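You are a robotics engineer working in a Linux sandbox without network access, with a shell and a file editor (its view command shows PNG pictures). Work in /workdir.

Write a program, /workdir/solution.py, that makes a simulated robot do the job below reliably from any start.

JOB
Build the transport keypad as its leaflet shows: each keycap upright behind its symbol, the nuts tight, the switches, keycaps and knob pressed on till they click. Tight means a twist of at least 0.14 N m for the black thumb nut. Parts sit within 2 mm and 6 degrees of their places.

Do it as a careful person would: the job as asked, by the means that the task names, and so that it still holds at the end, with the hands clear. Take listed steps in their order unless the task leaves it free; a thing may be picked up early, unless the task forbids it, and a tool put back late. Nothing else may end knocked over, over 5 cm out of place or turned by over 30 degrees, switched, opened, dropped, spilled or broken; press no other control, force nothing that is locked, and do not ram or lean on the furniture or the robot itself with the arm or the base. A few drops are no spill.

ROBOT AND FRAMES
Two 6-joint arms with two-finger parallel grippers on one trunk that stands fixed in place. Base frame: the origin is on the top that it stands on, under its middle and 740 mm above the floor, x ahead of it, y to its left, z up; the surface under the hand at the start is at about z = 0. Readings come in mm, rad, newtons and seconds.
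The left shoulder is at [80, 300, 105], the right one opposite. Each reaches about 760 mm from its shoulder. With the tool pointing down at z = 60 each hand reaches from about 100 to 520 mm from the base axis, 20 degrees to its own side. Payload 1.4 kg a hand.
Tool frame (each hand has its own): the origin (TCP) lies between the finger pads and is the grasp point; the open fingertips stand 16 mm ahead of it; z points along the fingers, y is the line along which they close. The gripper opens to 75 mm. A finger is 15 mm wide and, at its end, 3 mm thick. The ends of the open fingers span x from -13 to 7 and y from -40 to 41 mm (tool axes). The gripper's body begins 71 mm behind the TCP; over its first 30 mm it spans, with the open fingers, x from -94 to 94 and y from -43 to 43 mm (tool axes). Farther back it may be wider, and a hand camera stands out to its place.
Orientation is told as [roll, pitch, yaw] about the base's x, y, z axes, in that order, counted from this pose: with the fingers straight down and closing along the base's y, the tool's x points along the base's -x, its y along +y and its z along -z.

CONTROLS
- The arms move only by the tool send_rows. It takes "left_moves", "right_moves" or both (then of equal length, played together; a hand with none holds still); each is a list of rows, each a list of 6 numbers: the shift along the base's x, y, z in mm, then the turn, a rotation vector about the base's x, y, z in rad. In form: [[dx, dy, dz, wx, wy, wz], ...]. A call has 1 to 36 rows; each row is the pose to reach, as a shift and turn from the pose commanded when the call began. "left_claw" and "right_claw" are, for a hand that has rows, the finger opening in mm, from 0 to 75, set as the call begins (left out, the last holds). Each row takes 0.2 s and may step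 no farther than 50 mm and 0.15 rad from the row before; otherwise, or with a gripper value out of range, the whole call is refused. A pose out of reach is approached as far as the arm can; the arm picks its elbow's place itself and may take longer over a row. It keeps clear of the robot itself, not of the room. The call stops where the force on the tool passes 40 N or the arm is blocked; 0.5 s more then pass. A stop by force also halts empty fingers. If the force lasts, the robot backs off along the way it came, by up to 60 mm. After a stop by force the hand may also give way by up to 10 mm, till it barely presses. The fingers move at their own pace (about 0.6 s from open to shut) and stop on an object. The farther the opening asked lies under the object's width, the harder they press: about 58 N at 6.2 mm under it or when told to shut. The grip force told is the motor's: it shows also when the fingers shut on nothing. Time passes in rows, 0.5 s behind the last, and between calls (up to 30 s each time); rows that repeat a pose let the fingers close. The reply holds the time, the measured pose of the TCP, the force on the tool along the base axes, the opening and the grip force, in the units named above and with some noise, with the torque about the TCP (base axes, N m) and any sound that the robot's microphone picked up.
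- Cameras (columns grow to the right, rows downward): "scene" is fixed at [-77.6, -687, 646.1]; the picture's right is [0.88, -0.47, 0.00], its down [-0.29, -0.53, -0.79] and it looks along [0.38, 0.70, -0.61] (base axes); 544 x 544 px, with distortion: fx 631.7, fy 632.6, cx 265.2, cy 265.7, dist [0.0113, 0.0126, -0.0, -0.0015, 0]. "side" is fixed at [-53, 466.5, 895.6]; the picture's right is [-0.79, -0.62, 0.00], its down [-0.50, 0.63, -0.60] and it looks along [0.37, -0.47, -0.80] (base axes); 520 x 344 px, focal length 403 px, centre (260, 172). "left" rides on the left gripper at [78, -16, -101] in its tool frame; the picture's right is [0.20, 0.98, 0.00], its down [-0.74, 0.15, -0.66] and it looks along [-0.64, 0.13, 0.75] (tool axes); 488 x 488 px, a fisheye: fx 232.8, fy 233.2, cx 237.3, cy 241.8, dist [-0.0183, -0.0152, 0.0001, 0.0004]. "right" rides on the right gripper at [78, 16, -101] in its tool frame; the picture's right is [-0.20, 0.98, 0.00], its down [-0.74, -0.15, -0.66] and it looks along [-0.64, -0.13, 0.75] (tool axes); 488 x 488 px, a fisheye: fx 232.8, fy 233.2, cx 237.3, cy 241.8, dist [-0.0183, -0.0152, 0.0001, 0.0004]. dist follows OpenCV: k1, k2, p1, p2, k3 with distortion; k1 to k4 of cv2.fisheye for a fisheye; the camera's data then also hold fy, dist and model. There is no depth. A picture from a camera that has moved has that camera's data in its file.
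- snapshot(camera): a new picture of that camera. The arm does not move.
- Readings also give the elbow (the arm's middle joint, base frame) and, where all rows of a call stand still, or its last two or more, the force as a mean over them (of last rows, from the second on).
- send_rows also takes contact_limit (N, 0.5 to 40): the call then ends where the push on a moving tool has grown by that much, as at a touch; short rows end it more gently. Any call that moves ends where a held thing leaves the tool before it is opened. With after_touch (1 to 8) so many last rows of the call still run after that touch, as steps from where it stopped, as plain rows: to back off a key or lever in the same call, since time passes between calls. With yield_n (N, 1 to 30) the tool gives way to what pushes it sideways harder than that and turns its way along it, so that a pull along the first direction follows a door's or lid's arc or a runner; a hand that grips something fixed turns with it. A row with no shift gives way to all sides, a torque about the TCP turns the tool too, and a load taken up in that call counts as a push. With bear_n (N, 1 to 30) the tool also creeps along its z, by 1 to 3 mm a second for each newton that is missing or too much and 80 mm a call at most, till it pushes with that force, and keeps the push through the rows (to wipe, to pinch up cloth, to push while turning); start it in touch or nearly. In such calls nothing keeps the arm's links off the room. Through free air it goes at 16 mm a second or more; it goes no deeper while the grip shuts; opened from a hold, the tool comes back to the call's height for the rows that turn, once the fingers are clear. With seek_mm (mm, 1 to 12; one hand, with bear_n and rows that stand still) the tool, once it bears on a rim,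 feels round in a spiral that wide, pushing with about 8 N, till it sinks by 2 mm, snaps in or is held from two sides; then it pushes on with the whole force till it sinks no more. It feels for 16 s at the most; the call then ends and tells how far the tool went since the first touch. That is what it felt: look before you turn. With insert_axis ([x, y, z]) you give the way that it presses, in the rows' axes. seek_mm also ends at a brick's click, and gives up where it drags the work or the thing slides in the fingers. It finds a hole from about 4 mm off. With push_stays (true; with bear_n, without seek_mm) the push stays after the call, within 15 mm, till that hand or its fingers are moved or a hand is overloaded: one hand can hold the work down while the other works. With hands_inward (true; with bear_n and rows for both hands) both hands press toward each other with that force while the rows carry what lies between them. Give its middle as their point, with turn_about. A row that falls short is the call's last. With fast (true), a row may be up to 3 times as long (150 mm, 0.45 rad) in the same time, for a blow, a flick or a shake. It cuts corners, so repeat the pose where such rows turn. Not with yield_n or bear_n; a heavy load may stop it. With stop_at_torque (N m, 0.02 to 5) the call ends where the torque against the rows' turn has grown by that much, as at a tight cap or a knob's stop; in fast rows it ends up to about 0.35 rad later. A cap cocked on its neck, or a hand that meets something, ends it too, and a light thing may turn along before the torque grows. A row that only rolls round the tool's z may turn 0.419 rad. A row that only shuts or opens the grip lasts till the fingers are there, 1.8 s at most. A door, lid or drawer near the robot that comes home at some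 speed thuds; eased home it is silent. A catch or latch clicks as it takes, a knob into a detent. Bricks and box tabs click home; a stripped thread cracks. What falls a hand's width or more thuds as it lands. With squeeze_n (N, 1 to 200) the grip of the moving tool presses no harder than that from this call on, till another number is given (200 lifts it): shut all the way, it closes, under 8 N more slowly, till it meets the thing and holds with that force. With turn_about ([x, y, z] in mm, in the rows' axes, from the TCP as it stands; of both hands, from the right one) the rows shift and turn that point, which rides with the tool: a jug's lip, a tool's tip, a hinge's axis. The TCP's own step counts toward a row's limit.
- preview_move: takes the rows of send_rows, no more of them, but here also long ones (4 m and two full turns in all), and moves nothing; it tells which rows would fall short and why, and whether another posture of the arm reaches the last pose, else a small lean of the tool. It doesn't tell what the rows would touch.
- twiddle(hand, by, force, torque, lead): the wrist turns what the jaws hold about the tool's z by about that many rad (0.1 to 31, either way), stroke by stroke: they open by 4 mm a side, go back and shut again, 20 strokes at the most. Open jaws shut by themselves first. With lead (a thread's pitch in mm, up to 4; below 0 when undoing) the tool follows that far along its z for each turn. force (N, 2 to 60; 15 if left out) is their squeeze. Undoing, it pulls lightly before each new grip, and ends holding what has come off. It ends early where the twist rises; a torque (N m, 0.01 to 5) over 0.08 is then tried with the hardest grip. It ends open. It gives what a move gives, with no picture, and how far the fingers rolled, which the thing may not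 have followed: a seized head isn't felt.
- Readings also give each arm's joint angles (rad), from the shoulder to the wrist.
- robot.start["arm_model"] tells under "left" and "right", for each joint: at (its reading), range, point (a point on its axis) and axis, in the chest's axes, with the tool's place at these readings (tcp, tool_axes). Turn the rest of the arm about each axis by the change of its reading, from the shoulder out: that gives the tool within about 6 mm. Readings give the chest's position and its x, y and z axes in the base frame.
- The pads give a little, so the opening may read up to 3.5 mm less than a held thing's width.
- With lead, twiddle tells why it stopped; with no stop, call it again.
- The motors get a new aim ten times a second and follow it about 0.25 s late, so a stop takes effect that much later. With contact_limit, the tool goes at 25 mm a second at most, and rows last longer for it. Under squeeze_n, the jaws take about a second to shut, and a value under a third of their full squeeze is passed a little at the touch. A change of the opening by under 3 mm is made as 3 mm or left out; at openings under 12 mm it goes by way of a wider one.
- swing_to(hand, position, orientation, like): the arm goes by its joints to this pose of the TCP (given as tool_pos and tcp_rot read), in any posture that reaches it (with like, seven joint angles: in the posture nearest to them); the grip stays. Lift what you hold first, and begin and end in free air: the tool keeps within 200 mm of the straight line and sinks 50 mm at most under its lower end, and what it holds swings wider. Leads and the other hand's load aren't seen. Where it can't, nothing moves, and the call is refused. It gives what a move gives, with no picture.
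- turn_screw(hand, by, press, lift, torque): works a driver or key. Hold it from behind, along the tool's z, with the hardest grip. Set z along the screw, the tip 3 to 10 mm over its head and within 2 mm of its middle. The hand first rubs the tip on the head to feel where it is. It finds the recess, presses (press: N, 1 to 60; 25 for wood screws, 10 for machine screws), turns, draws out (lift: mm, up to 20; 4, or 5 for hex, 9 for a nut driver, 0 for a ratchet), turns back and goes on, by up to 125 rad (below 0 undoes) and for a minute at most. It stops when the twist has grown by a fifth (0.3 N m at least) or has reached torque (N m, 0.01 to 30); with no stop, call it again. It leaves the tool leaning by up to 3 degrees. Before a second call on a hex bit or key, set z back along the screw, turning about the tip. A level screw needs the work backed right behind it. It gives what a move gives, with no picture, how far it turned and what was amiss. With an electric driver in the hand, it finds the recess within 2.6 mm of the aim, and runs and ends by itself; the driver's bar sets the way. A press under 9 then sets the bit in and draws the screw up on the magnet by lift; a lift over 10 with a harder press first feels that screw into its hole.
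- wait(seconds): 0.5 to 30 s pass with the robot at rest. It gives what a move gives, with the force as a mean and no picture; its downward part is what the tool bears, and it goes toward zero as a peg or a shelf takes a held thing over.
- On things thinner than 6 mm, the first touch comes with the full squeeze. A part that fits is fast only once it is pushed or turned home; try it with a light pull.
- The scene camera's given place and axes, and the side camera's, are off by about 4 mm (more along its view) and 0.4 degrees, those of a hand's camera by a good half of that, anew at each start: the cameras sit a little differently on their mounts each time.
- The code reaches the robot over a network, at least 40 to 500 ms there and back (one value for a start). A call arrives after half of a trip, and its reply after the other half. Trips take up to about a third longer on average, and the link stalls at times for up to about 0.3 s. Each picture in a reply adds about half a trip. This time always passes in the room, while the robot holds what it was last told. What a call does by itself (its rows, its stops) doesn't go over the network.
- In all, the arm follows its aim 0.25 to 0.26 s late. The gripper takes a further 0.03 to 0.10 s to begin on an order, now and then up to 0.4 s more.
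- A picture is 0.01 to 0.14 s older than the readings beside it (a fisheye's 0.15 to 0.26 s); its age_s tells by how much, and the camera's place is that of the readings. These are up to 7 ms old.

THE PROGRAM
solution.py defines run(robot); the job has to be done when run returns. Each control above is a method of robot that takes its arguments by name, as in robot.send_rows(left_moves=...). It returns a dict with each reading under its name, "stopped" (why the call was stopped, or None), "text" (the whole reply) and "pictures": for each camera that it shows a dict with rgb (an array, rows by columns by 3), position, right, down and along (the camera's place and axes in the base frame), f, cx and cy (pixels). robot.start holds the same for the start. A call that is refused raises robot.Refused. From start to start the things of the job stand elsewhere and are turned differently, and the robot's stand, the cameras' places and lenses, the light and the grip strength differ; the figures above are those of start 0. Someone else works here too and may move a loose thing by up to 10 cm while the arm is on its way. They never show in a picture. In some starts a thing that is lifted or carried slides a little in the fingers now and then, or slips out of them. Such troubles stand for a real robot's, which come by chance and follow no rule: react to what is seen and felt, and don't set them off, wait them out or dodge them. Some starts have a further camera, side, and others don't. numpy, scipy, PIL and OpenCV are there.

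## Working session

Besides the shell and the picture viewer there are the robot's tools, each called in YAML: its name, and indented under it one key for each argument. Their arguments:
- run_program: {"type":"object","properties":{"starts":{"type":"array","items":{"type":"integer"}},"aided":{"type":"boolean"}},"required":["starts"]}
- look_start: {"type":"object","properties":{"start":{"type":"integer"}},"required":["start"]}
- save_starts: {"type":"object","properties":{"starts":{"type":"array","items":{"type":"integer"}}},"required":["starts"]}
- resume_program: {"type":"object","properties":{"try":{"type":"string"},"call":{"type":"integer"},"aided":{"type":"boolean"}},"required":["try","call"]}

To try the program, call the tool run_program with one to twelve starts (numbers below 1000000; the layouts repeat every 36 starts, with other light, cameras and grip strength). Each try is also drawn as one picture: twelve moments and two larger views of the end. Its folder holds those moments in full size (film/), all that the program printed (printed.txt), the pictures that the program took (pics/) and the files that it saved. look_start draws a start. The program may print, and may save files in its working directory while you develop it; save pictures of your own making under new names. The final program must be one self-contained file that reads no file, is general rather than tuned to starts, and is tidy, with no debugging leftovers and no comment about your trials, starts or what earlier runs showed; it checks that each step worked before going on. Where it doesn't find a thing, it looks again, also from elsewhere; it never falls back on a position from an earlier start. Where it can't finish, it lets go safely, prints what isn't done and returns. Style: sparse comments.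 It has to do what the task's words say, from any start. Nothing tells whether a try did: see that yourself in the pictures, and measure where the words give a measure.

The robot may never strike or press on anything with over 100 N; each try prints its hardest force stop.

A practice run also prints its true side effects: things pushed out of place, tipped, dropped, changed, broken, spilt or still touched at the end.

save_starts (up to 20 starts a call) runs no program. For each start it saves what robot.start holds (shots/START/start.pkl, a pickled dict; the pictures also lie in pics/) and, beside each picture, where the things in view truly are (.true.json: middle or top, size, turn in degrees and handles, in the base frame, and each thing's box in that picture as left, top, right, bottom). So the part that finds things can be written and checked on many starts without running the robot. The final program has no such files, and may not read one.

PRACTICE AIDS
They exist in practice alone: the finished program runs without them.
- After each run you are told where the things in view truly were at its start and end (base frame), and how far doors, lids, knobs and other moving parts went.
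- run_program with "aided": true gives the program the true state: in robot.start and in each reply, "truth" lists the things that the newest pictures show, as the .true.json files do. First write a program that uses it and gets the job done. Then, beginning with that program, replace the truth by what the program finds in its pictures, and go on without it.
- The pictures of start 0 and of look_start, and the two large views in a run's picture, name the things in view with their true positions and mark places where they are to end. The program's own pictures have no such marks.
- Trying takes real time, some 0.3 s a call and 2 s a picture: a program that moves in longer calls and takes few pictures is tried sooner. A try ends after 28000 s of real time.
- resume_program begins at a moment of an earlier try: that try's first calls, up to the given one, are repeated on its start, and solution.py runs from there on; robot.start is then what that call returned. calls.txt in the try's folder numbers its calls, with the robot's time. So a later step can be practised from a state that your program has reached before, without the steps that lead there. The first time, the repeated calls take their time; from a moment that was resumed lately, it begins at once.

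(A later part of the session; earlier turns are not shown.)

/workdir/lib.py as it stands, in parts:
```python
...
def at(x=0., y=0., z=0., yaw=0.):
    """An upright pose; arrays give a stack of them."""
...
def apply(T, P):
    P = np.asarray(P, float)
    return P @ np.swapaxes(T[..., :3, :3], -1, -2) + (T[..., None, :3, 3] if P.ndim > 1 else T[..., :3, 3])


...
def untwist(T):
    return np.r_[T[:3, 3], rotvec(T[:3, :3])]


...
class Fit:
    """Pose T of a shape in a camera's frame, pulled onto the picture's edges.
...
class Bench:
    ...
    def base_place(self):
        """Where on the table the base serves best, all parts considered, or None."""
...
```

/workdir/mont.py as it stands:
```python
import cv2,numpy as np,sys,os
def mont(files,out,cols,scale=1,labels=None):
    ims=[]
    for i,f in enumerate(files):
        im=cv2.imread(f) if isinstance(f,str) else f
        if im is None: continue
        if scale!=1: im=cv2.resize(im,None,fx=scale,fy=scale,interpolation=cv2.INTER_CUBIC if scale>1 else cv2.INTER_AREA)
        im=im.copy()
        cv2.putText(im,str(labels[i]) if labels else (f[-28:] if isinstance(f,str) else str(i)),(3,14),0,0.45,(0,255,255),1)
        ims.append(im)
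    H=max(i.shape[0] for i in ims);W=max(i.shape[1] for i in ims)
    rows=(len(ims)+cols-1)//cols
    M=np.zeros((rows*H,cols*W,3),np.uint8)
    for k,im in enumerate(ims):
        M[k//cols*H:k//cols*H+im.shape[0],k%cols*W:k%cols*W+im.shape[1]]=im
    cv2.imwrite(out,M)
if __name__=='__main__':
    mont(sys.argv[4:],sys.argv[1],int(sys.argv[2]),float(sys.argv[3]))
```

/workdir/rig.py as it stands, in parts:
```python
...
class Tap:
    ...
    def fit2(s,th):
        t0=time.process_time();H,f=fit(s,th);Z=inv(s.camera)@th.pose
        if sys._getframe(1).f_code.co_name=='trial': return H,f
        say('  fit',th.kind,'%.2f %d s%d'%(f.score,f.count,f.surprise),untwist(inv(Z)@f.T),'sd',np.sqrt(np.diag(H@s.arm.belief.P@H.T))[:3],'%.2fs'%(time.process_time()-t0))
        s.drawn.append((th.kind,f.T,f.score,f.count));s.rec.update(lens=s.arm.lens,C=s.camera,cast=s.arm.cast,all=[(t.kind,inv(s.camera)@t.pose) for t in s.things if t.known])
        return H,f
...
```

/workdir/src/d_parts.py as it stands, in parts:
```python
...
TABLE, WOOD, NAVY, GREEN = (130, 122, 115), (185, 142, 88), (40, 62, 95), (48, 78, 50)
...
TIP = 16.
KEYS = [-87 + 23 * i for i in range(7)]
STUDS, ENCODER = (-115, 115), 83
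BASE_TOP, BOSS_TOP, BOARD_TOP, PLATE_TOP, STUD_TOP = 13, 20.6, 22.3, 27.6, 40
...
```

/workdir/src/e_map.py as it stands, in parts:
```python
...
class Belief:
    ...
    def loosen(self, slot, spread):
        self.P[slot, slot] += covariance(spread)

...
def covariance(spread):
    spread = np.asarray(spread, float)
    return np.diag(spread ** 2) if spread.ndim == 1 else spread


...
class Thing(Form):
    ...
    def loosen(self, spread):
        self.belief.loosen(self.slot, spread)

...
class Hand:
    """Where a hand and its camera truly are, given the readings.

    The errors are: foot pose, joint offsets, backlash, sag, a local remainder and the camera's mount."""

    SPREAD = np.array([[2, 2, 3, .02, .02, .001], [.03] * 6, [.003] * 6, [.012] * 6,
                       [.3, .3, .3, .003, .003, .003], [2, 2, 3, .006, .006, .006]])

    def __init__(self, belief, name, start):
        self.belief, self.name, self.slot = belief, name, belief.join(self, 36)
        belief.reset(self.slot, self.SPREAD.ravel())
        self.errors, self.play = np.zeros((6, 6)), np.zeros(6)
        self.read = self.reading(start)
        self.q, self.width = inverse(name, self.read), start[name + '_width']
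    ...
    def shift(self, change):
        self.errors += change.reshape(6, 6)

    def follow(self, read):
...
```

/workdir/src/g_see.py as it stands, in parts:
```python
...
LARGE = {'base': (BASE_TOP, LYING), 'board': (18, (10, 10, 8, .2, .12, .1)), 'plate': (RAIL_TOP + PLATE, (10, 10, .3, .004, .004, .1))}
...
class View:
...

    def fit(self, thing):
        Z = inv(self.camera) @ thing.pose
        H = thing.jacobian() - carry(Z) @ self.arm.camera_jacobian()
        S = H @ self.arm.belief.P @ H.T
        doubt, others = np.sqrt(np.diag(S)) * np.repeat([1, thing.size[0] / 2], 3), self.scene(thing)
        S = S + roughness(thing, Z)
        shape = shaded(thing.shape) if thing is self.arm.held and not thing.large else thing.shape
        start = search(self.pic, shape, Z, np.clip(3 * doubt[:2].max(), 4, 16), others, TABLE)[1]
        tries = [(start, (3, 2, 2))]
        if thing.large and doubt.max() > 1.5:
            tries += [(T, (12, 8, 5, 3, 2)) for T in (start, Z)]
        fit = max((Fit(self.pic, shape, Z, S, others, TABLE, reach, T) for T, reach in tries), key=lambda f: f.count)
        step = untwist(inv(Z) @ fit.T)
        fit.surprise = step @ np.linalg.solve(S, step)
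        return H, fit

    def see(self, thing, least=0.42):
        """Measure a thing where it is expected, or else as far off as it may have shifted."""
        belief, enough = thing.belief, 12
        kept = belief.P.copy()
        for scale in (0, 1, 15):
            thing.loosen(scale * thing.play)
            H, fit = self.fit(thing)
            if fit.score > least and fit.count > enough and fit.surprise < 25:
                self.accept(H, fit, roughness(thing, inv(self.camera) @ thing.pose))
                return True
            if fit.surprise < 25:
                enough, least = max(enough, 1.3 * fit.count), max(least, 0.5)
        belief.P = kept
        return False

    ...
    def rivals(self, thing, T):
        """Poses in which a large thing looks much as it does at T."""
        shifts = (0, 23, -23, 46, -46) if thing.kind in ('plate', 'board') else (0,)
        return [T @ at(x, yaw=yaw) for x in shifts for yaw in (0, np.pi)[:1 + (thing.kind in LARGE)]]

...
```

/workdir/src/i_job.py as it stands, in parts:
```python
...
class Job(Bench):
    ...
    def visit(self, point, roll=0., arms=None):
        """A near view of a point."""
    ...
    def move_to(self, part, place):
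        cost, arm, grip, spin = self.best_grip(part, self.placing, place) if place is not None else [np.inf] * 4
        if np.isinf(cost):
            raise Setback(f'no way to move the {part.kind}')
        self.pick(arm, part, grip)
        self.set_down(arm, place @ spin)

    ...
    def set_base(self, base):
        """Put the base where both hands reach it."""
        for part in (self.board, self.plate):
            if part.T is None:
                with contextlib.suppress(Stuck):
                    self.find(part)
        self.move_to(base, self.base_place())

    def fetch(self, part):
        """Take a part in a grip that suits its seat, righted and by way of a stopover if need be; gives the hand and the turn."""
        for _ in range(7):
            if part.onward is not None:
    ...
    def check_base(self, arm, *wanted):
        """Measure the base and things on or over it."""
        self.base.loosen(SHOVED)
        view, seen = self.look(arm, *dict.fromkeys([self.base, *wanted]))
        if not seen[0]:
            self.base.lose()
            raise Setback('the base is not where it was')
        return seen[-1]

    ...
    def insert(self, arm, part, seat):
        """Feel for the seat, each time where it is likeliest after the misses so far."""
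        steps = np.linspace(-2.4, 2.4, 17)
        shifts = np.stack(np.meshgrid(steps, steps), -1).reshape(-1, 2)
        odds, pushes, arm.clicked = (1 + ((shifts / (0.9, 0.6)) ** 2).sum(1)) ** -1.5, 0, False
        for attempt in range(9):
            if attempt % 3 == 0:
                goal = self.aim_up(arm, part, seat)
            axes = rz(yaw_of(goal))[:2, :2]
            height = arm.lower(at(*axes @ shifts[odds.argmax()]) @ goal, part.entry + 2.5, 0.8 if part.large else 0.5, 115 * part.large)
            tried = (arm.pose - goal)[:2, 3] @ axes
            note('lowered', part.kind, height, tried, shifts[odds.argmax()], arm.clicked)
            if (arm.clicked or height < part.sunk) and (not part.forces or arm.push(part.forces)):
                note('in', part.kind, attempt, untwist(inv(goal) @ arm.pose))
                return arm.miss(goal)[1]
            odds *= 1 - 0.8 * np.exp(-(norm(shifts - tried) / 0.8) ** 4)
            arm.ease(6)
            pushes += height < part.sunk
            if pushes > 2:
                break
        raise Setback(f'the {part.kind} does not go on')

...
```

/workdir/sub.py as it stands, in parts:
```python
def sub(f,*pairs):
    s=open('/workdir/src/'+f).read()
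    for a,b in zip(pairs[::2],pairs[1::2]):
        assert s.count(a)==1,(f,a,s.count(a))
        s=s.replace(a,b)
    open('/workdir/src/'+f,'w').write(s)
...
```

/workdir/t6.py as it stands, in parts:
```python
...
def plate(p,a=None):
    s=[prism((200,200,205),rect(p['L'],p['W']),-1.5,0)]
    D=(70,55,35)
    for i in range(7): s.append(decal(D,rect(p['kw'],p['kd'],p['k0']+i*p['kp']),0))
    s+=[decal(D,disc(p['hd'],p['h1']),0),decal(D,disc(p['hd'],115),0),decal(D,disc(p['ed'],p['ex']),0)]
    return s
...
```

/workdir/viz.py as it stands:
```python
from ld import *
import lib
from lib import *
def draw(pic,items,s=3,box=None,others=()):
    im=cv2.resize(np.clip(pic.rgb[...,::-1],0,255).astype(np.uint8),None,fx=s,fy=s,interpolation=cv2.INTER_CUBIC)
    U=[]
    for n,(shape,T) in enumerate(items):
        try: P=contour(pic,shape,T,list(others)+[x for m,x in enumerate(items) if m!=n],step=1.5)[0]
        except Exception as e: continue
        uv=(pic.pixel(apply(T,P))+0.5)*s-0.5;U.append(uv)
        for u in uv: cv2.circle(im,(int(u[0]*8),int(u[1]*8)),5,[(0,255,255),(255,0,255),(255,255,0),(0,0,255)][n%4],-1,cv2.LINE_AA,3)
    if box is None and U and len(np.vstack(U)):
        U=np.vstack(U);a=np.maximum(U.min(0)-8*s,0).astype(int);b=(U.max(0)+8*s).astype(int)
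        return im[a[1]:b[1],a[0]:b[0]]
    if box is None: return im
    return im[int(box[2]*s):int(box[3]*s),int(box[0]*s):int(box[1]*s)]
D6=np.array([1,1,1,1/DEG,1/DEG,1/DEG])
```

```bash
cd /workdir && cat rig.py dev_full.py dev_slip.py rp.py build.py sub.py st.sh; cat t45.py; cat show.py
```

```text
# development harness: logging, overlays, checkpoints
import os
os.environ['OMP_NUM_THREADS']=os.environ['OPENBLAS_NUM_THREADS']='1'
import sys,pickle,time,traceback;sys.path.insert(0,'/workdir')
import lib
from lib import *
cv2.setNumThreads(1)
D6=np.array([1,1,1,1/DEG,1/DEG,1/DEG])
np.set_printoptions(precision=2,suppress=True,linewidth=220)
class Tap:
    limit=2700;over=False
    def __init__(s,robot): s.r=robot;s.start=robot.start;s.n=0;s.Refused=robot.Refused;s.log=[('start',{},robot.start)];s.f=open('out.txt','w');s.t=0
    def __getattr__(s,k):
        def call(**kw):
            if s.t>s.limit and not s.over: s.over=True;raise Stuck('dev time limit')
            r=getattr(s.r,k)(**kw);s.n+=1;s.log.append((k,kw,{a:b for a,b in r.items() if a!='pictures'}));s.t=r.get('time',s.t);return r
        return call
    def say(s,*a): print('[%d t%.0f]'%(s.n,s.t),*['%.2f'%x if isinstance(x,float) else x*D6 if isinstance(x,np.ndarray) and x.shape==(6,) else x for x in a],file=s.f,flush=True)
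TAP=None
def say(*a): TAP.say(*a)
def extra(r): return [l for l in r['text'].split('\n') if not l.startswith(('left_','right_','time','chest','right joints','left joints','stops so far'))]
def hook():
    fit=View.fit;init=View.__init__;see=View.see
    def init2(s,arm,things,pic=None):
        init(s,arm,things,pic);s.drawn=[];s.n=TAP.n
        s.rec=dict(n=s.n,q=arm.q.copy(),play=arm.play.copy(),width=arm.width,name=arm.name,read=arm.read,drawn=s.drawn,pic={k:v for k,v in s.pic.__dict__.items() if k not in('rgb','gradient','ids')},lens=arm.lens,C=s.camera,cast=arm.cast,all=[],held=arm.held and arm.held.kind)
        b=cv2.imencode('.png',s.pic.rgb.astype(np.uint8))[1].tobytes();f=open('pngs.bin','ab' if VIEWS else 'wb');s.rec['at']=(f.tell(),len(b));f.write(b);f.close();VIEWS.append(s.rec)
    def fit2(s,th):
        t0=time.process_time();H,f=fit(s,th);Z=inv(s.camera)@th.pose
        if sys._getframe(1).f_code.co_name=='trial': return H,f
        say('  fit',th.kind,'%.2f %d s%d'%(f.score,f.count,f.surprise),untwist(inv(Z)@f.T),'sd',np.sqrt(np.diag(H@s.arm.belief.P@H.T))[:3],'%.2fs'%(time.process_time()-t0))
        s.drawn.append((th.kind,f.T,f.score,f.count));s.rec.update(lens=s.arm.lens,C=s.camera,cast=s.arm.cast,all=[(t.kind,inv(s.camera)@t.pose) for t in s.things if t.known])
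        return H,f
    View.fit=fit2;View.__init__=init2
    lib.note=lambda *a:say('#',*a)
def tap(robot):
    global TAP
    TAP=Tap(robot)
    take=Arm.take
    def take2(s,r):
        take(s,r);P=s.pose;k,kw,_=TAP.log[-1]
        o={a.split('_')[-1]:round(b,1) for a,b in kw.items() if 'moves' not in a};n=len(kw.get(s.name+'_moves',[]))
        say(s.name[0],n,o or '',P[:3,3].round(1),'y%.1f t%.1f'%(yaw_of(P@se3(DOWN,(0,0,0)))/DEG,tilt_of(P)/DEG),'F',np.round(r.get(s.name+'_mean force',r[s.name+'_force']),1),'Tz',r[s.name+'_ft_torque'][2],'w',s.width,r[s.name+'_grip_force'],*extra(r));return r
    Arm.take=take2;hook()
    lib.print=lambda *a:say('!!',*a)
    for name in('pick','set_down','fit_on','find','screw','set_base','move_to','inspect','tip_over'):
        def wrap_(f,name=name):
            def g(s,*a,**k):
                say('==',name,*[getattr(x,'kind',getattr(x,'name',untwist(x) if isinstance(x,np.ndarray) else str(x).replace('np.int64',''))) for x in a],'cpu%.0f'%time.process_time());return f(s,*a,**k)
            return g
        setattr(Job,name,wrap_(getattr(Job,name)))
    return TAP
VIEWS=[]
def finish(job=None):
    if job:
        for t in job.things: say('END',t.kind,untwist(t.pose) if t.known else None,getattr(t,'done',''))
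    say('cpu%.0f'%time.process_time())
    pickle.dump(VIEWS,open('views.pkl','wb'))
    pickle.dump(TAP.log,open('calls.pkl','wb'))
def save(name,job):
    for a in job.arms: a.robot=None
    pickle.dump(job,open(name+'.pkl','wb'));say('CHECKPOINT',name)
    for a in job.arms: a.robot=TAP
def load(path):
    job=pickle.load(open(path,'rb'))
    for a in job.arms: a.robot=TAP
    return job
def dev(robot,body):
    robot=tap(robot);job=None
    try: job=Job(robot);body(job)
    except Exception: say('CRASH',traceback.format_exc());print(traceback.format_exc()[-300:])
    finally: finish(job)
import sys; sys.path.insert(0,'/workdir')
from rig import *
def body(job):
    try: job.build()
    except (Stuck,Setback) as e: say('STUCK',e);print('STUCK',e)
    else: say('BUILT');print('BUILT')
    job.leave()
def run(robot): dev(robot,body)
import sys; sys.path.insert(0,'/workdir')
from rig import *
import rig
Tap.limit=4200
def body(job):
    rng=np.random.default_rng(int(abs(job.arms[0].read[0,3])*100));left={}
    odds={'nut':.6,'switch':.35,'knob':.5,**{k:.4 for k in CAPS}}
    route=job.route
    def route2(arm,goal):
        path=route(arm,goal);part=arm.held
        if part and not part.large and id(part) not in left and len(path)>5:
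            left[id(part)]=1
            if rng.random()<odds[part.kind]:
                k=int(rng.uniform(.15,1)*len(path));w=arm.width
                arm.send(path[:k]);arm.held=None;part.T,part.parent=arm.pose@part.T,None
                arm.send(path[k:k+2] or path[-1:],claw=w+5);arm.stay(3,claw=0);p=part.T[:3,3];part.lose()
                say('DROP',part.kind,p.round())
                raise Setback(f'the {part.kind} slipped out')
        return path
    job.route=route2
    find=job.find
    def find2(part):
        try: find(part)
        finally:
            T=[t for t in job.working.robot.snapshot(camera=job.working.name).get('truth',[]) if part.kind in t['name'] and (t.get('tilt') or part.kind in CAPS or part.T is None or norm(np.array(t['centre'][:2])-part.T[:2,3])<25)]
            say('FOUND',part.kind,part.T is not None and (untwist(part.T)*D6).round()[[0,1,2,5]],[l.shape is part.shape for l in part.lies].index(True) if not part.large else '',[(t['centre'],t.get('yaw'),t.get('tilt')) for t in T])
    job.find=find2
    persist=job.persist
    def persist2(step,part):
        try: persist(step,part)
        except Stuck as e:
            if part.large or 'time' in str(e): raise
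            say('STUCK',e);part.done=True;part.skip=1
            with contextlib.suppress(Setback): job.put_back()
    job.persist=persist2
    try:
        job.survey();job.persist(job.set_base,job.base);job.assemble()
    except (Stuck,Setback) as e: say('STUCK',e);print('STUCK',e)
    else: say('BUILT');print('BUILT')
    job.leave()
def run(robot): dev(robot,body)
# rp.py RUN START... : replay the survey's pictures through the present code; logs in /tmp/rp/START/out.txt
import rig
from rig import *
from show import load_views,run_dir
from ev import compare
class FR: Refused=Exception
first=True
def replay(run,st):
    global first
    V=[v for v in load_views(f'{run}:{st}')];r=FR();r.start=pickle.load(open(run_dir(f'{run}:{st}')+'/calls.pkl','rb'))[0][2]
    os.makedirs(f'/tmp/rp/{st}',exist_ok=True);os.chdir(f'/tmp/rp/{st}');rig.VIEWS.clear()
    if first: tap(r);first=False
    else: rig.TAP=Tap(r)
    job=Job(r);V=[v for k,v in enumerate(V) if k not in(0,4)][:18];t0=time.process_time()
    def picture(arm):
        v=V.pop(0);assert v['name']==arm.name;arm.follow(v['read']);arm.play=v['play'];arm.width=v['width'];rig.TAP.n=v['n'];return v['pic']
    def visit(point,roll=0,arms=None):
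        if not V: raise StopIteration
        return View(job.arms[V[0]['name']=='right'],job.things)
    Arm.picture=picture;Arm.move=lambda *a,**k:None;job.visit=visit
    try: job.survey()
    except StopIteration: pass
    print(st,st%36,compare(st,[(t.kind,t.T) for t in job.things[2:]]),'%.0fs'%(time.process_time()-t0),flush=True)
    del job.visit;save('job',job);finish(job);return job
if __name__=='__main__':
    for st in sys.argv[2:]: replay(int(sys.argv[1]),int(st))
import glob,sys
src=''.join(open(f).read() for f in sorted(glob.glob('/workdir/src/*.py')))
open('/workdir/lib.py','w').write(src)
def sub(f,*pairs):
    s=open('/workdir/src/'+f).read()
    for a,b in zip(pairs[::2],pairs[1::2]):
        assert s.count(a)==1,(f,a,s.count(a))
        s=s.replace(a,b)
    open('/workdir/src/'+f,'w').write(s)
def between(f,a,b,new):
    s=open('/workdir/src/'+f).read()
    i=s.index(a);j=s.index(b,i) if b else len(s)
    open('/workdir/src/'+f,'w').write(s[:i]+new+s[j:])
#!/bin/bash
# st.sh RUN : setbacks per start
for d in runs/$1_start*; do echo ${d#*start} $(grep -h '!!\|STUCK\|CRASH' $d/out.txt | sed 's/; trying again//; s/ t[0-9]*\] !! the//; s/\[//' | cut -c1-60 | tr '\n' ';' | cut -c1-${2:-330}); done
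# offline harness for fallen parts
from show import *
import time,types
cv2.setNumThreads(1)
LIES={'nut':nut_lies(),'switch':switch_lies(),'knob':knob_lies(),**{k:cap_lies(k) for k in CAPS}}
class Off(View):
    def __init__(s,v,skip=None):
        s.pic=v['pic'];s.C=v['C'];s.arm=types.SimpleNamespace(width=v['width'],lens=v['lens'],cast=v['cast'])
        s.sc=[(fingers(v['width'],1.2),inv(v['lens']))]+[(shape_of(k),T) for k,T in v['all'] if k in('rack','tray','base','board','plate')]
    camera=property(lambda s:s.C)
    def scene(s,*w): return s.sc
def data():
    try: return pickle.load(open('t45.pkl','rb'))
    except Exception: pass
    D=pickle.load(open('t44.pkl','rb'));out=[]
    for run in sorted({d[0] for d in D}):
        dd=[d for d in D if d[0]==run]
        V={v['n']:v for v in load_views(run,[d[1] for d in dd]) if 'truth' in v}
        for _,n,kind,t in dd:
            v=V[n];v.pop('png',0);out.append((run,n,kind,t,v))
    pickle.dump(out,open('t45.pkl','wb'));return out
if __name__=='__main__':
    for run,n,kind,t,v in data():
        o=Off(v);S=o.spots()
        if t:
            c=np.array(t['centre']);d=norm(S[:,:2]-c[:2]) if len(S) else np.array([999])
            print(run,n,kind,t['tilt'],'rank',d.argmin(),'d%.0f'%d.min(),'dist%.0f'%norm(c-o.C[:3,3]),end=' | ')
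# show.py RUN[:START] n1 n2 ... : overlays of the fits in the views taken at those calls
from viz import *
import sys,glob
def shape_of(kind):
    if kind in CAPS: return cap_shape(*CAPS[kind])
    return tray_shape((-70,70) if kind=='rack' else ()) if kind in('rack','tray') else getattr(lib,kind+'_shape')()
def run_dir(run):
    a=str(run).split(':')
    return sorted(glob.glob(f'/workdir/runs/{int(a[0]):03d}_'+('start'+a[1] if a[1:] else '*')))[0]
def load_views(run,only=None):
    V=pickle.load(open(run_dir(run)+'/views.pkl','rb'))
    for v in V:
        p=Picture.__new__(Picture);p.__dict__.update(v['pic']);v['pic']=p
        if only is None or v['n'] in only:
            if 'png' not in v: v['png']=np.fromfile(run_dir(run)+'/pngs.bin',np.uint8,v['at'][1],offset=v['at'][0])
            p.rgb=cv2.imdecode(v['png'],1).astype(np.float32)
    return V
if __name__=='__main__':
    a=sys.argv[1:];s=2;box=(0,488,0,400);cols=2;plain=False
    while a[0][0]=='-':
        o=a.pop(0)
        if o=='-z': s=4;box=(160,320,130,290);cols=3
        if o=='-s': s=1.3;cols=3
        if o=='-p': plain=True
    V={v['n']:v for v in load_views(a[0],[int(n) for n in a[1:]])};ims=[]
    for n in a[1:]:
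        v=V[int(n)];kinds=[d[0] for d in v['drawn']]
        ims.append(draw(v['pic'],[] if plain else [(shape_of(d[0]),d[1]) for d in v['drawn']],s,box,[(fingers(v['width'],1.2),inv(v['lens']))]+[(shape_of(k),T) for k,T in v['all'] if k not in kinds]))
    mont(ims,'/workdir/v/a.png',min(cols,len(ims)),labels=a[1:])
```

```bash
cd /workdir && cat ev.py; cat t56.py; nproc; free -g | head -2; df -h /workdir | tail -1; ls runs | sed 's/_start.*//' | sort | uniq -c | tail -8
```

```text
# ev.py RUN : what the survey found against the truth, less a common shift per arm
from viz import *
import sys,glob,re
from t12 import truth
def compare(st,found):
    T=truth(st%36);rows=[]
    for kind,P in found:
        if P is None: rows.append((kind,None));continue
        c=[x for x in T if kind in x['name'].split() and (kind!='switch' or x['size'][0]<30) and (kind!='board' or 'circ' in x['name'])]
        if not c: continue
        p=apply(P,(0,0,7.7*(kind=='board')))[:2];x=min(c,key=lambda x:norm(np.array(x['centre'][:2])-p))
        n={'white':4,'red':4,'purple':2,'switch':4}.get(kind,1)
        rows.append((kind,p-x['centre'][:2],wrap(yaw_of(P)-x['yaw']*DEG,2*np.pi/n)/DEG*(kind!='nut'),tilt_of(P)/DEG-x['tilt']))
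    out=[];sh={}
    left=lambda k:k in('switch','board','plate')
    for s in(1,0): sh[s]=np.median([r[1] for r in rows if r[1] is not None and left(r[0])==s] or [(0,0)],0)
    for r in rows:
        if r[1] is None: out.append(r[0]+' MISSING');continue
        d=min(norm(r[1]-sh[s]) for s in((0,1) if r[0]=='base' else (int(left(r[0])),)))
        if d>4+3*(r[0]=='base') or abs(r[2])>4 or abs(r[3])>2: out.append('%s d%.0f y%.0f t%.0f'%(r[0],d,r[2],r[3]))
    return 'shift L%s R%s %s'%(sh[1].round(),sh[0].round(),out)
if __name__=='__main__':
  for d in sorted(glob.glob('runs/%03d_*'%int(sys.argv[1]))):
    st=int(d.split('start')[1]);found=[];txt=open(d+'/out.txt').read()
    for m in re.finditer(r'END (\w+) (None|\[.*?\])',txt):
        found.append((m[1],None if m[2]=='None' else twist(np.array(m[2][1:-1].split(),float)/D6)))
    print(st,st%36,compare(st,found),re.findall(r'cpu\d+',txt)[-1],re.findall(r'place (.*)',txt))
import rig
from rig import *
from show import load_views,shape_of
for st in (384,393,376,363,367,387,372):
    V=load_views(f'25:{st}',[]);ns=[v['n'] for v in V if any(d[0] in LARGE for d in v['drawn'])]
    ns=ns[:30]+ns[30::5];R={k:[] for k in LARGE}
    for v in load_views(f'25:{st}',ns):
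        if v['n'] not in ns or not hasattr(v['pic'],'rgb'): continue
        for kind in LARGE:
            d=[d for d in v['drawn'] if d[0]==kind]
            if not d or d[-1][2]<.42 or v['held']==kind: continue
            T=d[-1][1];others=[(fingers(v['width'],1.2),inv(v['lens']))]+[(shape_of(k),Z) for k,Z in v['all'] if k!=kind]
            shape=shape_of(kind) if kind!='plate' or v['n']<125 else plate_shape((55,52,35))
            F=[Fit(v['pic'],shape,T@at(x),(3,1,.5,.005,.005,.005),others,TABLE,(3,2,2)) for x in(0,-23,23)]
            m=[f.count*f.score for f in F];R[kind].append((round(max(m[1:])/(m[0]+1e-9),2),v['n']))
    for k,r in R.items():
        print(st,k,len(r),'med %.2f'%np.median([x[0] for x in r]),' '.join('%.2f@%d'%x for x in sorted(r)[::-1][:9]))
2
               total        used        free      shared  buff/cache   available
Mem:               3           0           3           0           0           3
/dev/vda        252G  7.5G   74G  10% /
     12 018
      1 019
      1 020
     12 021
      2 022
      3 023
      4 024
     12 025
```

```bash
cd /workdir && ./st.sh 021 260; echo; ./st.sh 025 260; cat ins.py endv.py
```

```text
288 760 knob is not where it was;951 knob does not go on;961 place is not free;972 place is not free;983 place is not free;993 place is not free;1003 place is not free;1013 place is not free;1014 t1534] STUCK the knob could not be fitted;
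289 89 plate lies otherwise than thought;244 nut is not held right;391 switch is not where it was;
290
292 298 nut is not where it was;
293 50 base slipped out;122 plate slipped out;713 white slipped out;755 t1230] STUCK the white is not to be found;
296 575 switch does not go on;607 switch is not held right;622 switch is not held right;630 switch is not held right;638 switch is not held right;651 switch is not held right;659 switch is not held right;667 switch is not held right;668 t1122] STUCK the switch cou
297
298
299 802 knob is not where it was;807 knob is not where it was;
301
302 276 nut is not held right;590 switch is not where it was;
314 558 switch is not where it was;

363 233 nut does not go on;344 nut does not go on;
366 525 switch is not where it was;
367
372 408 nut lies otherwise than thought;
375 711 switch is not held right;
376 43 base is not where it was;58 t133] !! something is in the way of the fingers;766 switch is not where it was;783 switch slipped out;804 switch is not where it was;819 switch is not where it was;834 switch is not where it was;849 switch is not where it was;864
377 99 plate slipped out;110 plate is not where it was;121 plate is not where it was;132 plate is not where it was;143 plate is not where it was;154 plate is not where it was;165 plate is not where it was;176 plate is not where it was;177 t477] STUCK the plate cou
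378 457 switch is not held right;
381
384 153 nut is not on its seat;195 t328] STUCK the nut is not to be found;
387 71 board is not held right;741 yellow slipped out;782 t1245] STUCK the yellow is not to be found;
393 42 base lies otherwise than thought;45 base lies otherwise than thought;81 base is not where it was;361 nut is not on its seat;402 t703] STUCK the nut is not to be found;
import re,glob,sys,numpy as np,collections
np.set_printoptions(precision=2,suppress=True,linewidth=200)
R=collections.defaultdict(list)
for f in [f for r in sys.argv[1:] for f in glob.glob(f'runs/{r}_*/out.txt')]:
    for m in re.finditer(r'# in (\w+) (\d+) \[(.*?)\]',open(f).read()):
        k=m[1] if m[1] in('board','plate','nut','switch','knob') else 'cap'
        R[k].append([int(m[2]),*map(float,m[3].split())])
for k,r in R.items():
    r=np.array(r);print(k.ljust(7),np.bincount(r[:,0].astype(int)),r[:,1:].mean(0),r[:,1:].std(0))
# endv.py RUN [START...] : the last near view of each try, laid flat in the base's frame
from show import *
run=sys.argv[1];ims=[];lab=[]
for d in sorted(glob.glob(f'runs/{int(run):03d}_start*')):
    st=d.split('start')[1]
    if sys.argv[2:] and st not in sys.argv[2:]: continue
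    V=pickle.load(open(d+'/views.pkl','rb'));n=V[-1]['n']
    v=[x for x in load_views(f'{run}:{st}',[n]) if x['n']==n][-1]
    B=[T for k,T in v['all'] if k=='base']
    if not B: continue
    x,y=np.meshgrid(np.arange(-140,140,.45),np.arange(50,-62,-.45))
    P=apply(B[0],np.stack([x,y,0*x+42],-1))
    ims.append(v['pic'].sample(v['pic'].pixel(P)).clip(0,255).astype(np.uint8)[...,::-1]);lab.append(st)
mont(ims,'v/a.png',2,labels=lab)
```

```bash
cd /workdir && cp -r src src_025 && python3 build.py && (time python3 rp.py 25 376 384 393 363 367 387) 2>&1 | tail -12
```

```text
376 16 shift L[0. 0.] R[0. 0.] ['base MISSING', 'board MISSING', 'plate MISSING'] 33s
384 24 shift L[0. 0.] R[0. 0.] [] 28s
393 33 shift L[0. 0.] R[0. 0.] [] 20s
363 3 shift L[0. 0.] R[0. 0.] [] 23s
367 7 shift L[0. 0.] R[0. 0.] [] 26s
387 27 shift L[0. 0.] R[0. 0.] [] 28s

real	2m43.451s
user	2m42.629s
sys	0m0.668s
```

```bash
cd /workdir && head -20 t12.py; ls shots | wc -l; grep END /tmp/rp/384/out.txt | head -8; grep -c . /tmp/rp/376/out.txt; grep 'fit' /tmp/rp/376/out.txt | head -40
```

```text
import json,glob,numpy as np,cv2,pickle
from mont import mont
def truth(i):
    seen={}
    for f in sorted(glob.glob(f'shots/{i}/pics/*.true.json')):
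        for t in json.load(open(f))['things']: seen[(t['name'],tuple(t['centre']))]=t
    return list(seen.values())
if __name__=='__main__':
  ims=[]
  for i in range(36):
    T=truth(i);g=lambda n:[t for t in T if n in t['name']]
    f=lambda t:'%4d %4d %4d y%4d t%2d z%d-%d'%(*t['centre'],t['yaw'],t['tilt'],*t['foot_top_z'])
    print(i,'base',f(g('base')[0])[:21],'| board',f(g('board')[0]) if g('board') else None,'| plate',f(g('plate')[0]) if g('plate') else None,len(T),[(t['name'],t['tilt'],t['foot_top_z']) for t in T if t['size'][0]<40 and (t['tilt'] or t['foot_top_z'][0]!=8)],set(t['name'] for t in T if not any(k in t['name'] for k in('base','board','plate','switch','nut','grey','blue','green','white'))) or '')
    im=np.full((260,440,3),255,np.uint8);P=lambda x,y:(int(220-y/3),int(230-x/3))
    for y in(300,-300): cv2.circle(im,P(60,y),10,(0,0,0),1);cv2.circle(im,P(60,y),int(455/3),(200,200,200),1)
    cv2.circle(im,P(0,0),17,(0,0,0),1)
    for t in T:
        a=np.radians(t['yaw']);R=np.array([[np.cos(a),-np.sin(a)],[np.sin(a),np.cos(a)]]);s=np.array(t['size'][:2])/2
        pts=[P(*(R@(s*k)+t['centre'][:2])) for k in((1,1),(-1,1),(-1,-1),(1,-1))]
        c=(200,0,0) if 'base' in t['name'] else (0,150,0) if 'board' in t['name'] else (0,0,200) if 'switch'==t['name'][-6:] else (0,0,0) if 'nut' in t['name'] else (120,120,120)
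36
[39 t0] END rack [352.51 388.82  -0.01  -0.    -0.03  -0.07] 
[39 t0] END tray [ 336.48 -214.64   -0.06    0.      0.     -0.17] 
[39 t0] END base [294.49  52.41   0.     0.02   0.06 -22.  ] False
[39 t0] END board [515.87 435.07  16.16   2.1    6.55 -44.72] False
[39 t0] END plate [386.11 389.28  19.91   0.12  -0.24 -90.08] False
[39 t0] END nut [ 411.87 -184.71    8.      0.      0.     -2.02] False
[39 t0] END nut [ 411.94 -124.83    8.     -0.      0.      2.18] False
[39 t0] END switch [297.98 473.03   8.     0.     0.     0.33] False
254
[2 t0]   fit rack 0.76 239 s23 [ 2.26  4.28 -1.38 -4.41  6.23  0.45] sd [19.79 16.36 12.23] 0.07s
[2 t0]   fit rack 0.75 238 s21 [ 0.76 -0.71  2.64  0.01  0.1   0.05] sd [0.64 0.63 0.63] 0.03s
[4 t0]   fit rack 0.79 194 s77 [  5.46   3.43 -12.01   0.54   1.42  -0.  ] sd [3.43 3.86 1.83] 0.09s
[4 t0]   fit rack 0.79 194 s62 [  5.42   3.56 -12.01   0.38   1.49  -0.04] sd [3.97 4.35 1.83] 0.08s
[4 t0]   fit rack 0.80 194 s45 [  5.4    3.58 -12.03   0.35   1.53  -0.05] sd [8.7  8.88 1.83] 0.08s
[4 t0]   fit rack 0.79 194 s50 [  8.09  -5.13 -12.     0.36   1.55  -3.57] sd [11.15 11.22  1.82] 0.06s
[4 t0]   fit rack 0.79 194 s50 [  8.09  -5.13 -12.01   0.37   1.55  -3.57] sd [11.33 11.39  1.82] 0.06s
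[4 t0]   fit rack 0.80 194 s47 [  8.1   -5.13 -12.01   0.37   1.55  -3.56] sd [13.72 13.78  1.82] 0.06s
[4 t0]   fit base 0.90 233 s23 [  6.03 -12.53 -11.78   0.99   1.85  -1.82] sd [11.71 11.13  2.94] 0.07s
[9 t0]   fit tray 0.81 236 s0 [-0.15 -1.15 -0.51  0.26  0.88 -1.68] sd [19.78 16.33 12.91] 0.06s
[9 t0]   fit tray 0.81 236 s0 [0.01 0.01 0.04 0.01 0.   0.  ] sd [0.27 0.36 0.37] 0.01s
[11 t0]   fit tray 0.82 239 s0 [-1.04  2.83 -0.73  0.35  0.13  0.14] sd [4.62 3.73 2.14] 0.06s
[16 t0]   fit tray 0.83 156 s3 [ 2.27  1.79  0.83  0.04 -0.39  0.03] sd [2.16 1.81 2.31] 0.05s
[16 t0]   fit nut 0.94 39 s0 [-0.72  0.12  1.47  0.09  0.26  2.09] sd [10.47 12.12  0.4 ] 0.01s
[16 t0]   fit nut 0.95 38 s0 [-0.95 -0.24  1.86 -0.05  0.19  1.25] sd [10.52 11.54  0.45] 0.01s
[16 t0]   fit purple 0.96 80 s0 [ 0.94  0.2   2.93 -0.    0.54 -0.42] sd [10.66 10.37  0.35] 0.01s
[16 t0]   fit blue 0.97 93 s1 [-0.23 -0.18  3.77 -0.05 -0.46 -0.25] sd [10.58 10.36  0.38] 0.02s
[16 t0]   fit red 0.96 80 s2 [-0.22 -0.47  4.82  0.74  0.17  0.25] sd [10.42 10.52  0.44] 0.02s
[16 t0]   fit grey 0.11 5 s0 [ 0.22  0.19 -0.21  0.01 -0.04  0.99] sd [10.89 10.28  0.38] 0.01s
[16 t0]   fit grey 0.11 5 s0 [ 0.23  0.2  -0.23  0.01 -0.04  1.14] sd [11.07 10.48  0.38] 0.01s
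[16 t0]   fit grey 0.11 5 s0 [ 0.21  0.27 -0.35  0.02 -0.05  2.15] sd [13.51 13.03  0.38] 0.01s
[16 t0]   fit white 0.82 34 s0 [-0.3   2.24  2.9  -0.07 -0.03 -0.31] sd [10.36 10.47  0.38] 0.01s
[16 t0]   fit knob 0.27 7 s1 [-5.03 12.86  0.04  0.    0.03  0.02] sd [10.35 11.13  0.53] 0.01s
[16 t0]   fit knob 0.27 8 s1 [-5.11 12.89  0.09  0.01  0.01  0.  ] sd [10.54 11.3   0.53] 0.01s
[16 t0]   fit knob 0.22 6 s0 [-3.66 12.41 -0.16 -0.03  0.08  2.04] sd [13.08 13.7   0.53] 0.01s
[16 t0]   fit grey 0.01 0 s1 [13.65  0.04  0.05  0.    0.03 -0.51] sd [11.01 10.31  0.53] 0.01s
[16 t0]   fit grey 0.01 0 s1 [13.7   0.03  0.05  0.    0.03 -0.5 ] sd [11.19 10.5   0.53] 0.01s
[16 t0]   fit grey 0.00 0 s0 [11.99  1.34  0.04 -0.    0.02  0.41] sd [13.61 13.05  0.53] 0.01s
[16 t0]   fit knob 0.19 4 s0 [ 0.34  1.91  0.02 -0.01  0.01  0.24] sd [10.28 11.09  0.46] 0.01s
[16 t0]   fit knob 0.19 4 s0 [ 0.34  1.91  0.02 -0.01  0.01  0.27] sd [10.48 11.27  0.46] 0.01s
[16 t0]   fit knob 0.19 4 s0 [ 0.31  1.77  0.02 -0.    0.01  0.59] sd [13.03 13.68  0.46] 0.01s
[16 t0]   fit knob 0.00 0 s4 [-16.  16.  -0.  -0.  -0.  -0.] sd [10.51 10.38  0.55] 0.01s
[16 t0]   fit knob 0.00 0 s4 [-16.  16.  -0.  -0.  -0.  -0.] sd [10.7  10.58  0.55] 0.01s
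[16 t0]   fit knob 0.00 0 s2 [-16.  16.  -0.  -0.  -0.  -0.] sd [13.21 13.11  0.55] 0.01s
[18 t0]   fit nut 0.94 39 s2 [-2.18  0.53  2.71 -0.17  0.33 -0.72] sd [2.16 1.2  1.24] 0.01s
[18 t0]   fit white 0.78 48 s1 [ 0.39  1.31  3.76 -0.15  0.01  0.65] sd [0.78 0.66 0.97] 0.01s
[18 t0]   fit purple 0.98 74 s1 [ 0.3  -0.47  2.74  0.23  0.12 -0.12] sd [0.37 0.34 0.58] 0.01s
[18 t0]   fit knob 0.74 46 s0 [-0.11  0.22  0.66  0.07  0.11  0.96] sd [10.27 10.67  0.66] 0.02s
[18 t0]   fit green 0.39 11 s0 [-0.15  1.01 -0.18 -0.12 -0.03  4.49] sd [10.18 10.26  0.69] 0.01s
[18 t0]   fit green 0.40 11 s0 [-0.13  1.05 -0.07 -0.07 -0.03  5.5 ] sd [10.38 10.46  0.69] 0.01s
```

```bash
cd /workdir && sed -i "s#f'shots/{i}#f'/workdir/shots/{i}#" t12.py && cat > e1.py <<'EOF'
from sub import *
sub('e_map.py','[[2, 2, 3, .02, .02, .001]','[[8, 6, 3, .02, .02, .001]',
'''        self.errors += change.reshape(6, 6)
''','''        """Correct the errors; the larger the step, the less the filter's linear reckoning is to be trusted."""
        self.errors += change.reshape(6, 6)
        self.belief.loosen(self.slot, 0.3 * abs(change) * (np.arange(36) < 12))
''')
sub('d_parts.py','KEYS = [-87 + 23 * i for i in range(7)]','PITCH = 23\nKEYS = [-87 + PITCH * i for i in range(7)]')
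sub('g_see.py','''    def fit(self, thing):
        Z''','''    def fit(self, thing, shifts=()):
        """The best fit of a thing near its expected place, or a clearly better one at shifts along its length."""
        Z''',
'np.clip(3 * doubt[:2].max(), 4, 16)','np.clip(3 * doubt[:2].max(), 4, 16 + 12 * thing.large)',
'''        step = untwist(inv(Z) @ fit.T)
''','''        loose = S + covariance((PITCH, 0, 0, 0, 0, 0))
        for rival in [Fit(self.pic, shape, Z, loose, others, TABLE, (3, 2, 2), fit.T @ at(x)) for x in shifts]:
            if rival.count * rival.score > 1.25 * fit.count * fit.score:
                fit = rival
        step = untwist(inv(Z) @ fit.T)
''',
'''            H, fit = self.fit(thing)
            if fit.score''','''            H, fit = self.fit(thing, (-PITCH, PITCH) if thing.kind == 'base' else ())
            if fit.score''',
'''        shifts = (0, 23, -23, 46, -46) if thing.kind in ('plate', 'board') else (0,)
        return [T @ at(x, yaw=yaw) for x in shifts for yaw in (0, np.pi)[:1 + (thing.kind in LARGE)]]''',
'''        if thing.kind not in LARGE:
            return [T]
        return [T @ at(k * PITCH, yaw=yaw) for k in (0, 1, -1, 2, -2)[:3 if thing.kind == 'base' else 5] for yaw in (0, np.pi)]''')
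sub('i_job.py','''        self.move_to(base, self.base_place())
''','''        self.move_to(base, self.base_place())
        other, = (arm for arm in self.arms if arm is not self.working)
        with contextlib.suppress(Setback):
            self.visit(apply(base.T, (0, 0, BASE_TOP)), 0, [other]).see(base)
''',
'''dict.fromkeys([self.base, *wanted])''','''dict.fromkeys([self.base, *[self.plate] * self.plate.done, *wanted])''',
'''            if (arm.clicked or height < part.sunk) and''','''            if (arm.clicked or height < part.sunk) and not (part.kind == 'nut' and height < 1.5) and''')
s=open('rig.py').read()
s=s.replace("def fit2(s,th):\n        t0=time.process_time();H,f=fit(s,th)","def fit2(s,th,*a):\n        t0=time.process_time();H,f=fit(s,th,*a)")
open('rig.py','w').write(s)
EOF
python3 e1.py && python3 build.py && (python3 rp.py 25 376 384 393 363 367 387 > /tmp/a1.txt 2>&1 & python3 rp.py 25 366 372 375 377 378 381 > /tmp/a2.txt 2>&1; wait; cat /tmp/a1.txt /tmp/a2.txt)
```

```text
376 16 shift L[  7. -10.] R[-1. -1.] ['base d11 y-3 t0', 'board d8 y-2 t-0', 'switch d4 y-3 t0'] 29s
384 24 shift L[-3. -1.] R[-2. -3.] [] 26s
393 33 shift L[-0.  7.] R[1. 7.] [] 21s
363 3 shift L[2. 6.] R[-0. -4.] [] 25s
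367 7 shift L[-7.  3.] R[2. 5.] [] 23s
387 27 shift L[-7.  0.] R[-7.  4.] [] 25s
366 6 shift L[ 3. -1.] R[ 3. -1.] [] 27s
372 12 shift L[  4. -15.] R[  4. -13.] [] 22s
375 15 shift L[ 0. -7.] R[ 5. -5.] ['nut d40 y0 t0'] 23s
377 17 shift L[-8.  2.] R[-0.  4.] [] 27s
378 18 shift L[-5. -2.] R[-8.  3.] [] 24s
381 21 shift L[-4.  3.] R[-0.  5.] [] 22s
```

```bash
cd /workdir && grep 'fit \(rack\|base\|board\|plate\|tray\)' /tmp/rp/376/out.txt | cut -c1-120 | head -50; grep 'END nut' /tmp/rp/375/out.txt runs/025_start375/out.txt; grep -n 'fit nut' /tmp/rp/375/out.txt | cut -c1-120 | head
```

```text
[2 t0]   fit rack 0.76 239 s20 [ 2.27  4.28 -1.38 -4.41  6.24  0.45] sd [21.25 17.31 12.23] 0.12s
[2 t0]   fit rack 0.76 239 s2 [ 0.73 -0.75  3.09  0.    0.11  0.05] sd [9.44 4.58 3.61] 0.12s
[4 t0]   fit rack 0.80 194 s13 [ 5.64 -3.74 -5.4  -0.01  0.8  -0.07] sd [4.6  4.66 2.75] 0.12s
[4 t0]   fit base 0.90 235 s0 [ 4.37 -5.75 -0.05  0.    0.07 -2.21] sd [14.22 12.96  3.46] 0.16s
[9 t0]   fit tray 0.81 236 s0 [-0.15 -1.15 -0.51  0.26  0.88 -1.68] sd [21.24 17.28 12.91] 0.10s
[9 t0]   fit tray 0.81 236 s0 [0.01 0.02 0.05 0.01 0.   0.  ] sd [1.41 0.52 0.56] 0.03s
[11 t0]   fit tray 0.82 239 s0 [-1.04  3.15 -0.68  0.37  0.12  0.14] sd [4.74 3.98 2.22] 0.11s
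[16 t0]   fit tray 0.83 156 s2 [ 2.32  1.81  0.85  0.03 -0.38  0.04] sd [2.47 1.86 2.51] 0.09s
[20 t0]   fit tray 0.78 147 s0 [ 0.65 -0.44 -0.09 -0.1  -0.05 -0.16] sd [1.34 1.04 1.39] 0.02s
[22 t0]   fit tray 0.82 164 s0 [-0.35 -0.68 -0.65 -0.19  0.17  0.02] sd [1.18 1.02 1.14] 0.03s
[25 t0]   fit rack 0.55 148 s4 [ 3.5   5.08  2.17 -0.04 -0.39 -0.09] sd [3.26 3.92 3.06] 0.15s
[25 t0]   fit board 0.87 329 s4 [-18.85  -1.96   2.41  12.69   5.94  -0.94] sd [11.38 12.75  8.06] 0.11s
[25 t0]   fit plate 0.96 385 s7 [26.09 -1.25  0.65 -0.21  0.22 -0.64] sd [11.18 11.17  0.77] 0.12s
[27 t0]   fit base 0.84 217 s2 [ 4.18  2.58  1.62  0.04 -0.26  0.29] sd [3.1  2.94 2.5 ] 0.19s
[27 t0]   fit board 0.89 272 s0 [ 0.39 -1.04 -0.22  0.05  0.08 -0.14] sd [1.76 2.4  1.93] 0.13s
[27 t0]   fit plate 0.76 199 s2 [-0.17  0.81  1.06  0.17  0.13 -0.11] sd [0.56 1.03 0.78] 0.03s
[27 t0]   fit board 0.89 272 s0 [-0.02 -0.01 -0.07  0.02  0.01  0.02] sd [0.68 1.42 0.56] 0.02s
[27 t0]   fit plate 0.76 199 s0 [ 0.02 -0.03  0.11  0.04  0.02 -0.02] sd [0.29 0.36 0.36] 0.02s
[29 t0]   fit rack 0.84 170 s1 [-0.27 -0.6  -0.66 -0.04  0.32  0.06] sd [1.36 1.64 1.07] 0.11s
[29 t0]   fit board 0.80 168 s2 [ 0.19  1.01  0.39  0.1  -0.12  0.17] sd [0.57 0.9  0.7 ] 0.03s
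[29 t0]   fit plate 0.68 126 s0 [ 0.01 -0.08 -0.07  0.05  0.02 -0.03] sd [0.31 0.45 0.41] 0.03s
[29 t0]   fit board 0.80 168 s0 [ 0.11  0.03  0.03  0.02 -0.02  0.04] sd [0.39 0.2  0.35] 0.04s
[29 t0]   fit plate 0.68 126 s0 [ 0.01 -0.02 -0.03  0.04  0.   -0.02] sd [0.15 0.29 0.28] 0.03s
[31 t0]   fit board 0.83 216 s0 [ 0.19 -0.71  0.72  0.03 -0.15  0.01] sd [1.7  1.8  2.08] 0.11s
[31 t0]   fit board 0.83 216 s0 [ 0.11 -0.02 -0.05  0.05 -0.03  0.03] sd [0.5  0.2  0.51] 0.03s
[33 t0]   fit board 0.90 311 s1 [-1.06  0.27  0.23  0.02  0.1  -0.01] sd [1.06 0.91 0.95] 0.03s
[33 t0]   fit plate 0.97 294 s1 [-0.06  0.15  0.39  0.13 -0.2   0.05] sd [0.28 0.63 0.57] 0.02s
[33 t0]   fit board 0.90 311 s0 [-0.22 -0.05 -0.14  0.01  0.06 -0.01] sd [0.28 0.17 0.46] 0.03s
[33 t0]   fit plate 0.97 294 s0 [-0.04  0.07  0.23  0.07 -0.06  0.02] sd [0.14 0.16 0.28] 0.03s
[35 t0]   fit base 0.89 523 s5 [-0.55  0.19  0.18 -0.11  0.63 -0.05] sd [1.06 1.13 0.98] 0.11s
[35 t0]   fit plate 0.60 82 s0 [-0.07  0.06  0.03  0.03 -0.06  0.02] sd [0.6  0.83 1.07] 0.02s
[35 t0]   fit plate 0.59 81 s0 [-0.04  0.02 -0.04  0.02 -0.04  0.02] sd [0.32 0.42 0.33] 0.02s
[37 t0]   fit base 0.90 517 s4 [ 1.66 -0.99 -0.21 -0.   -0.2   0.06] sd [0.94 0.82 0.94] 0.08s
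[37 t0]   fit base 0.90 517 s0 [ 0.04 -0.04 -0.07  0.07  0.02  0.01] sd [0.17 0.18 0.34] 0.07s
[39 t0]   fit base 0.89 555 s2 [-0.14  0.28 -0.62  0.02  0.25 -0.03] sd [0.55 0.5  0.55] 0.08s
[39 t0]   fit base 0.89 555 s0 [ 0.05 -0.01 -0.11 -0.04  0.08 -0.01] sd [0.18 0.17 0.29] 0.07s
/tmp/rp/375/out.txt:[39 t0] END nut [424.82 -36.89   8.    -0.     0.     2.64] False
/tmp/rp/375/out.txt:[39 t0] END nut [464.41 -46.89   8.    -0.     0.    -0.74] False
runs/025_start375/out.txt:[1113 t1641] END nut [ 320.13  180.49   28.08   -0.11    0.1  -140.91] True
runs/025_start375/out.txt:[1113 t1641] END nut [141.69  35.69  27.68  -0.13  -0.05 -20.91] True
11:[16 t0]   fit nut 0.96 38 s0 [-0.89 -0.69  1.86 -0.19  0.1   1.18] sd [12.66 13.    0.78] 0.01s
13:[16 t0]   fit nut 0.94 39 s0 [-0.9  -0.08  1.79  0.02  0.29 -0.48] sd [11.43 11.79  0.68] 0.01s
32:[18 t0]   fit nut 0.96 32 s0 [-0.82 -1.17  2.1  -0.02  0.    0.77] sd [0.85 0.61 0.56] 0.02s
39:[18 t0]   fit nut 0.96 28 s0 [-1.11 -0.87  1.45 -0.02  0.01 -1.7 ] sd [10.64 10.85  0.49] 0.02s
```

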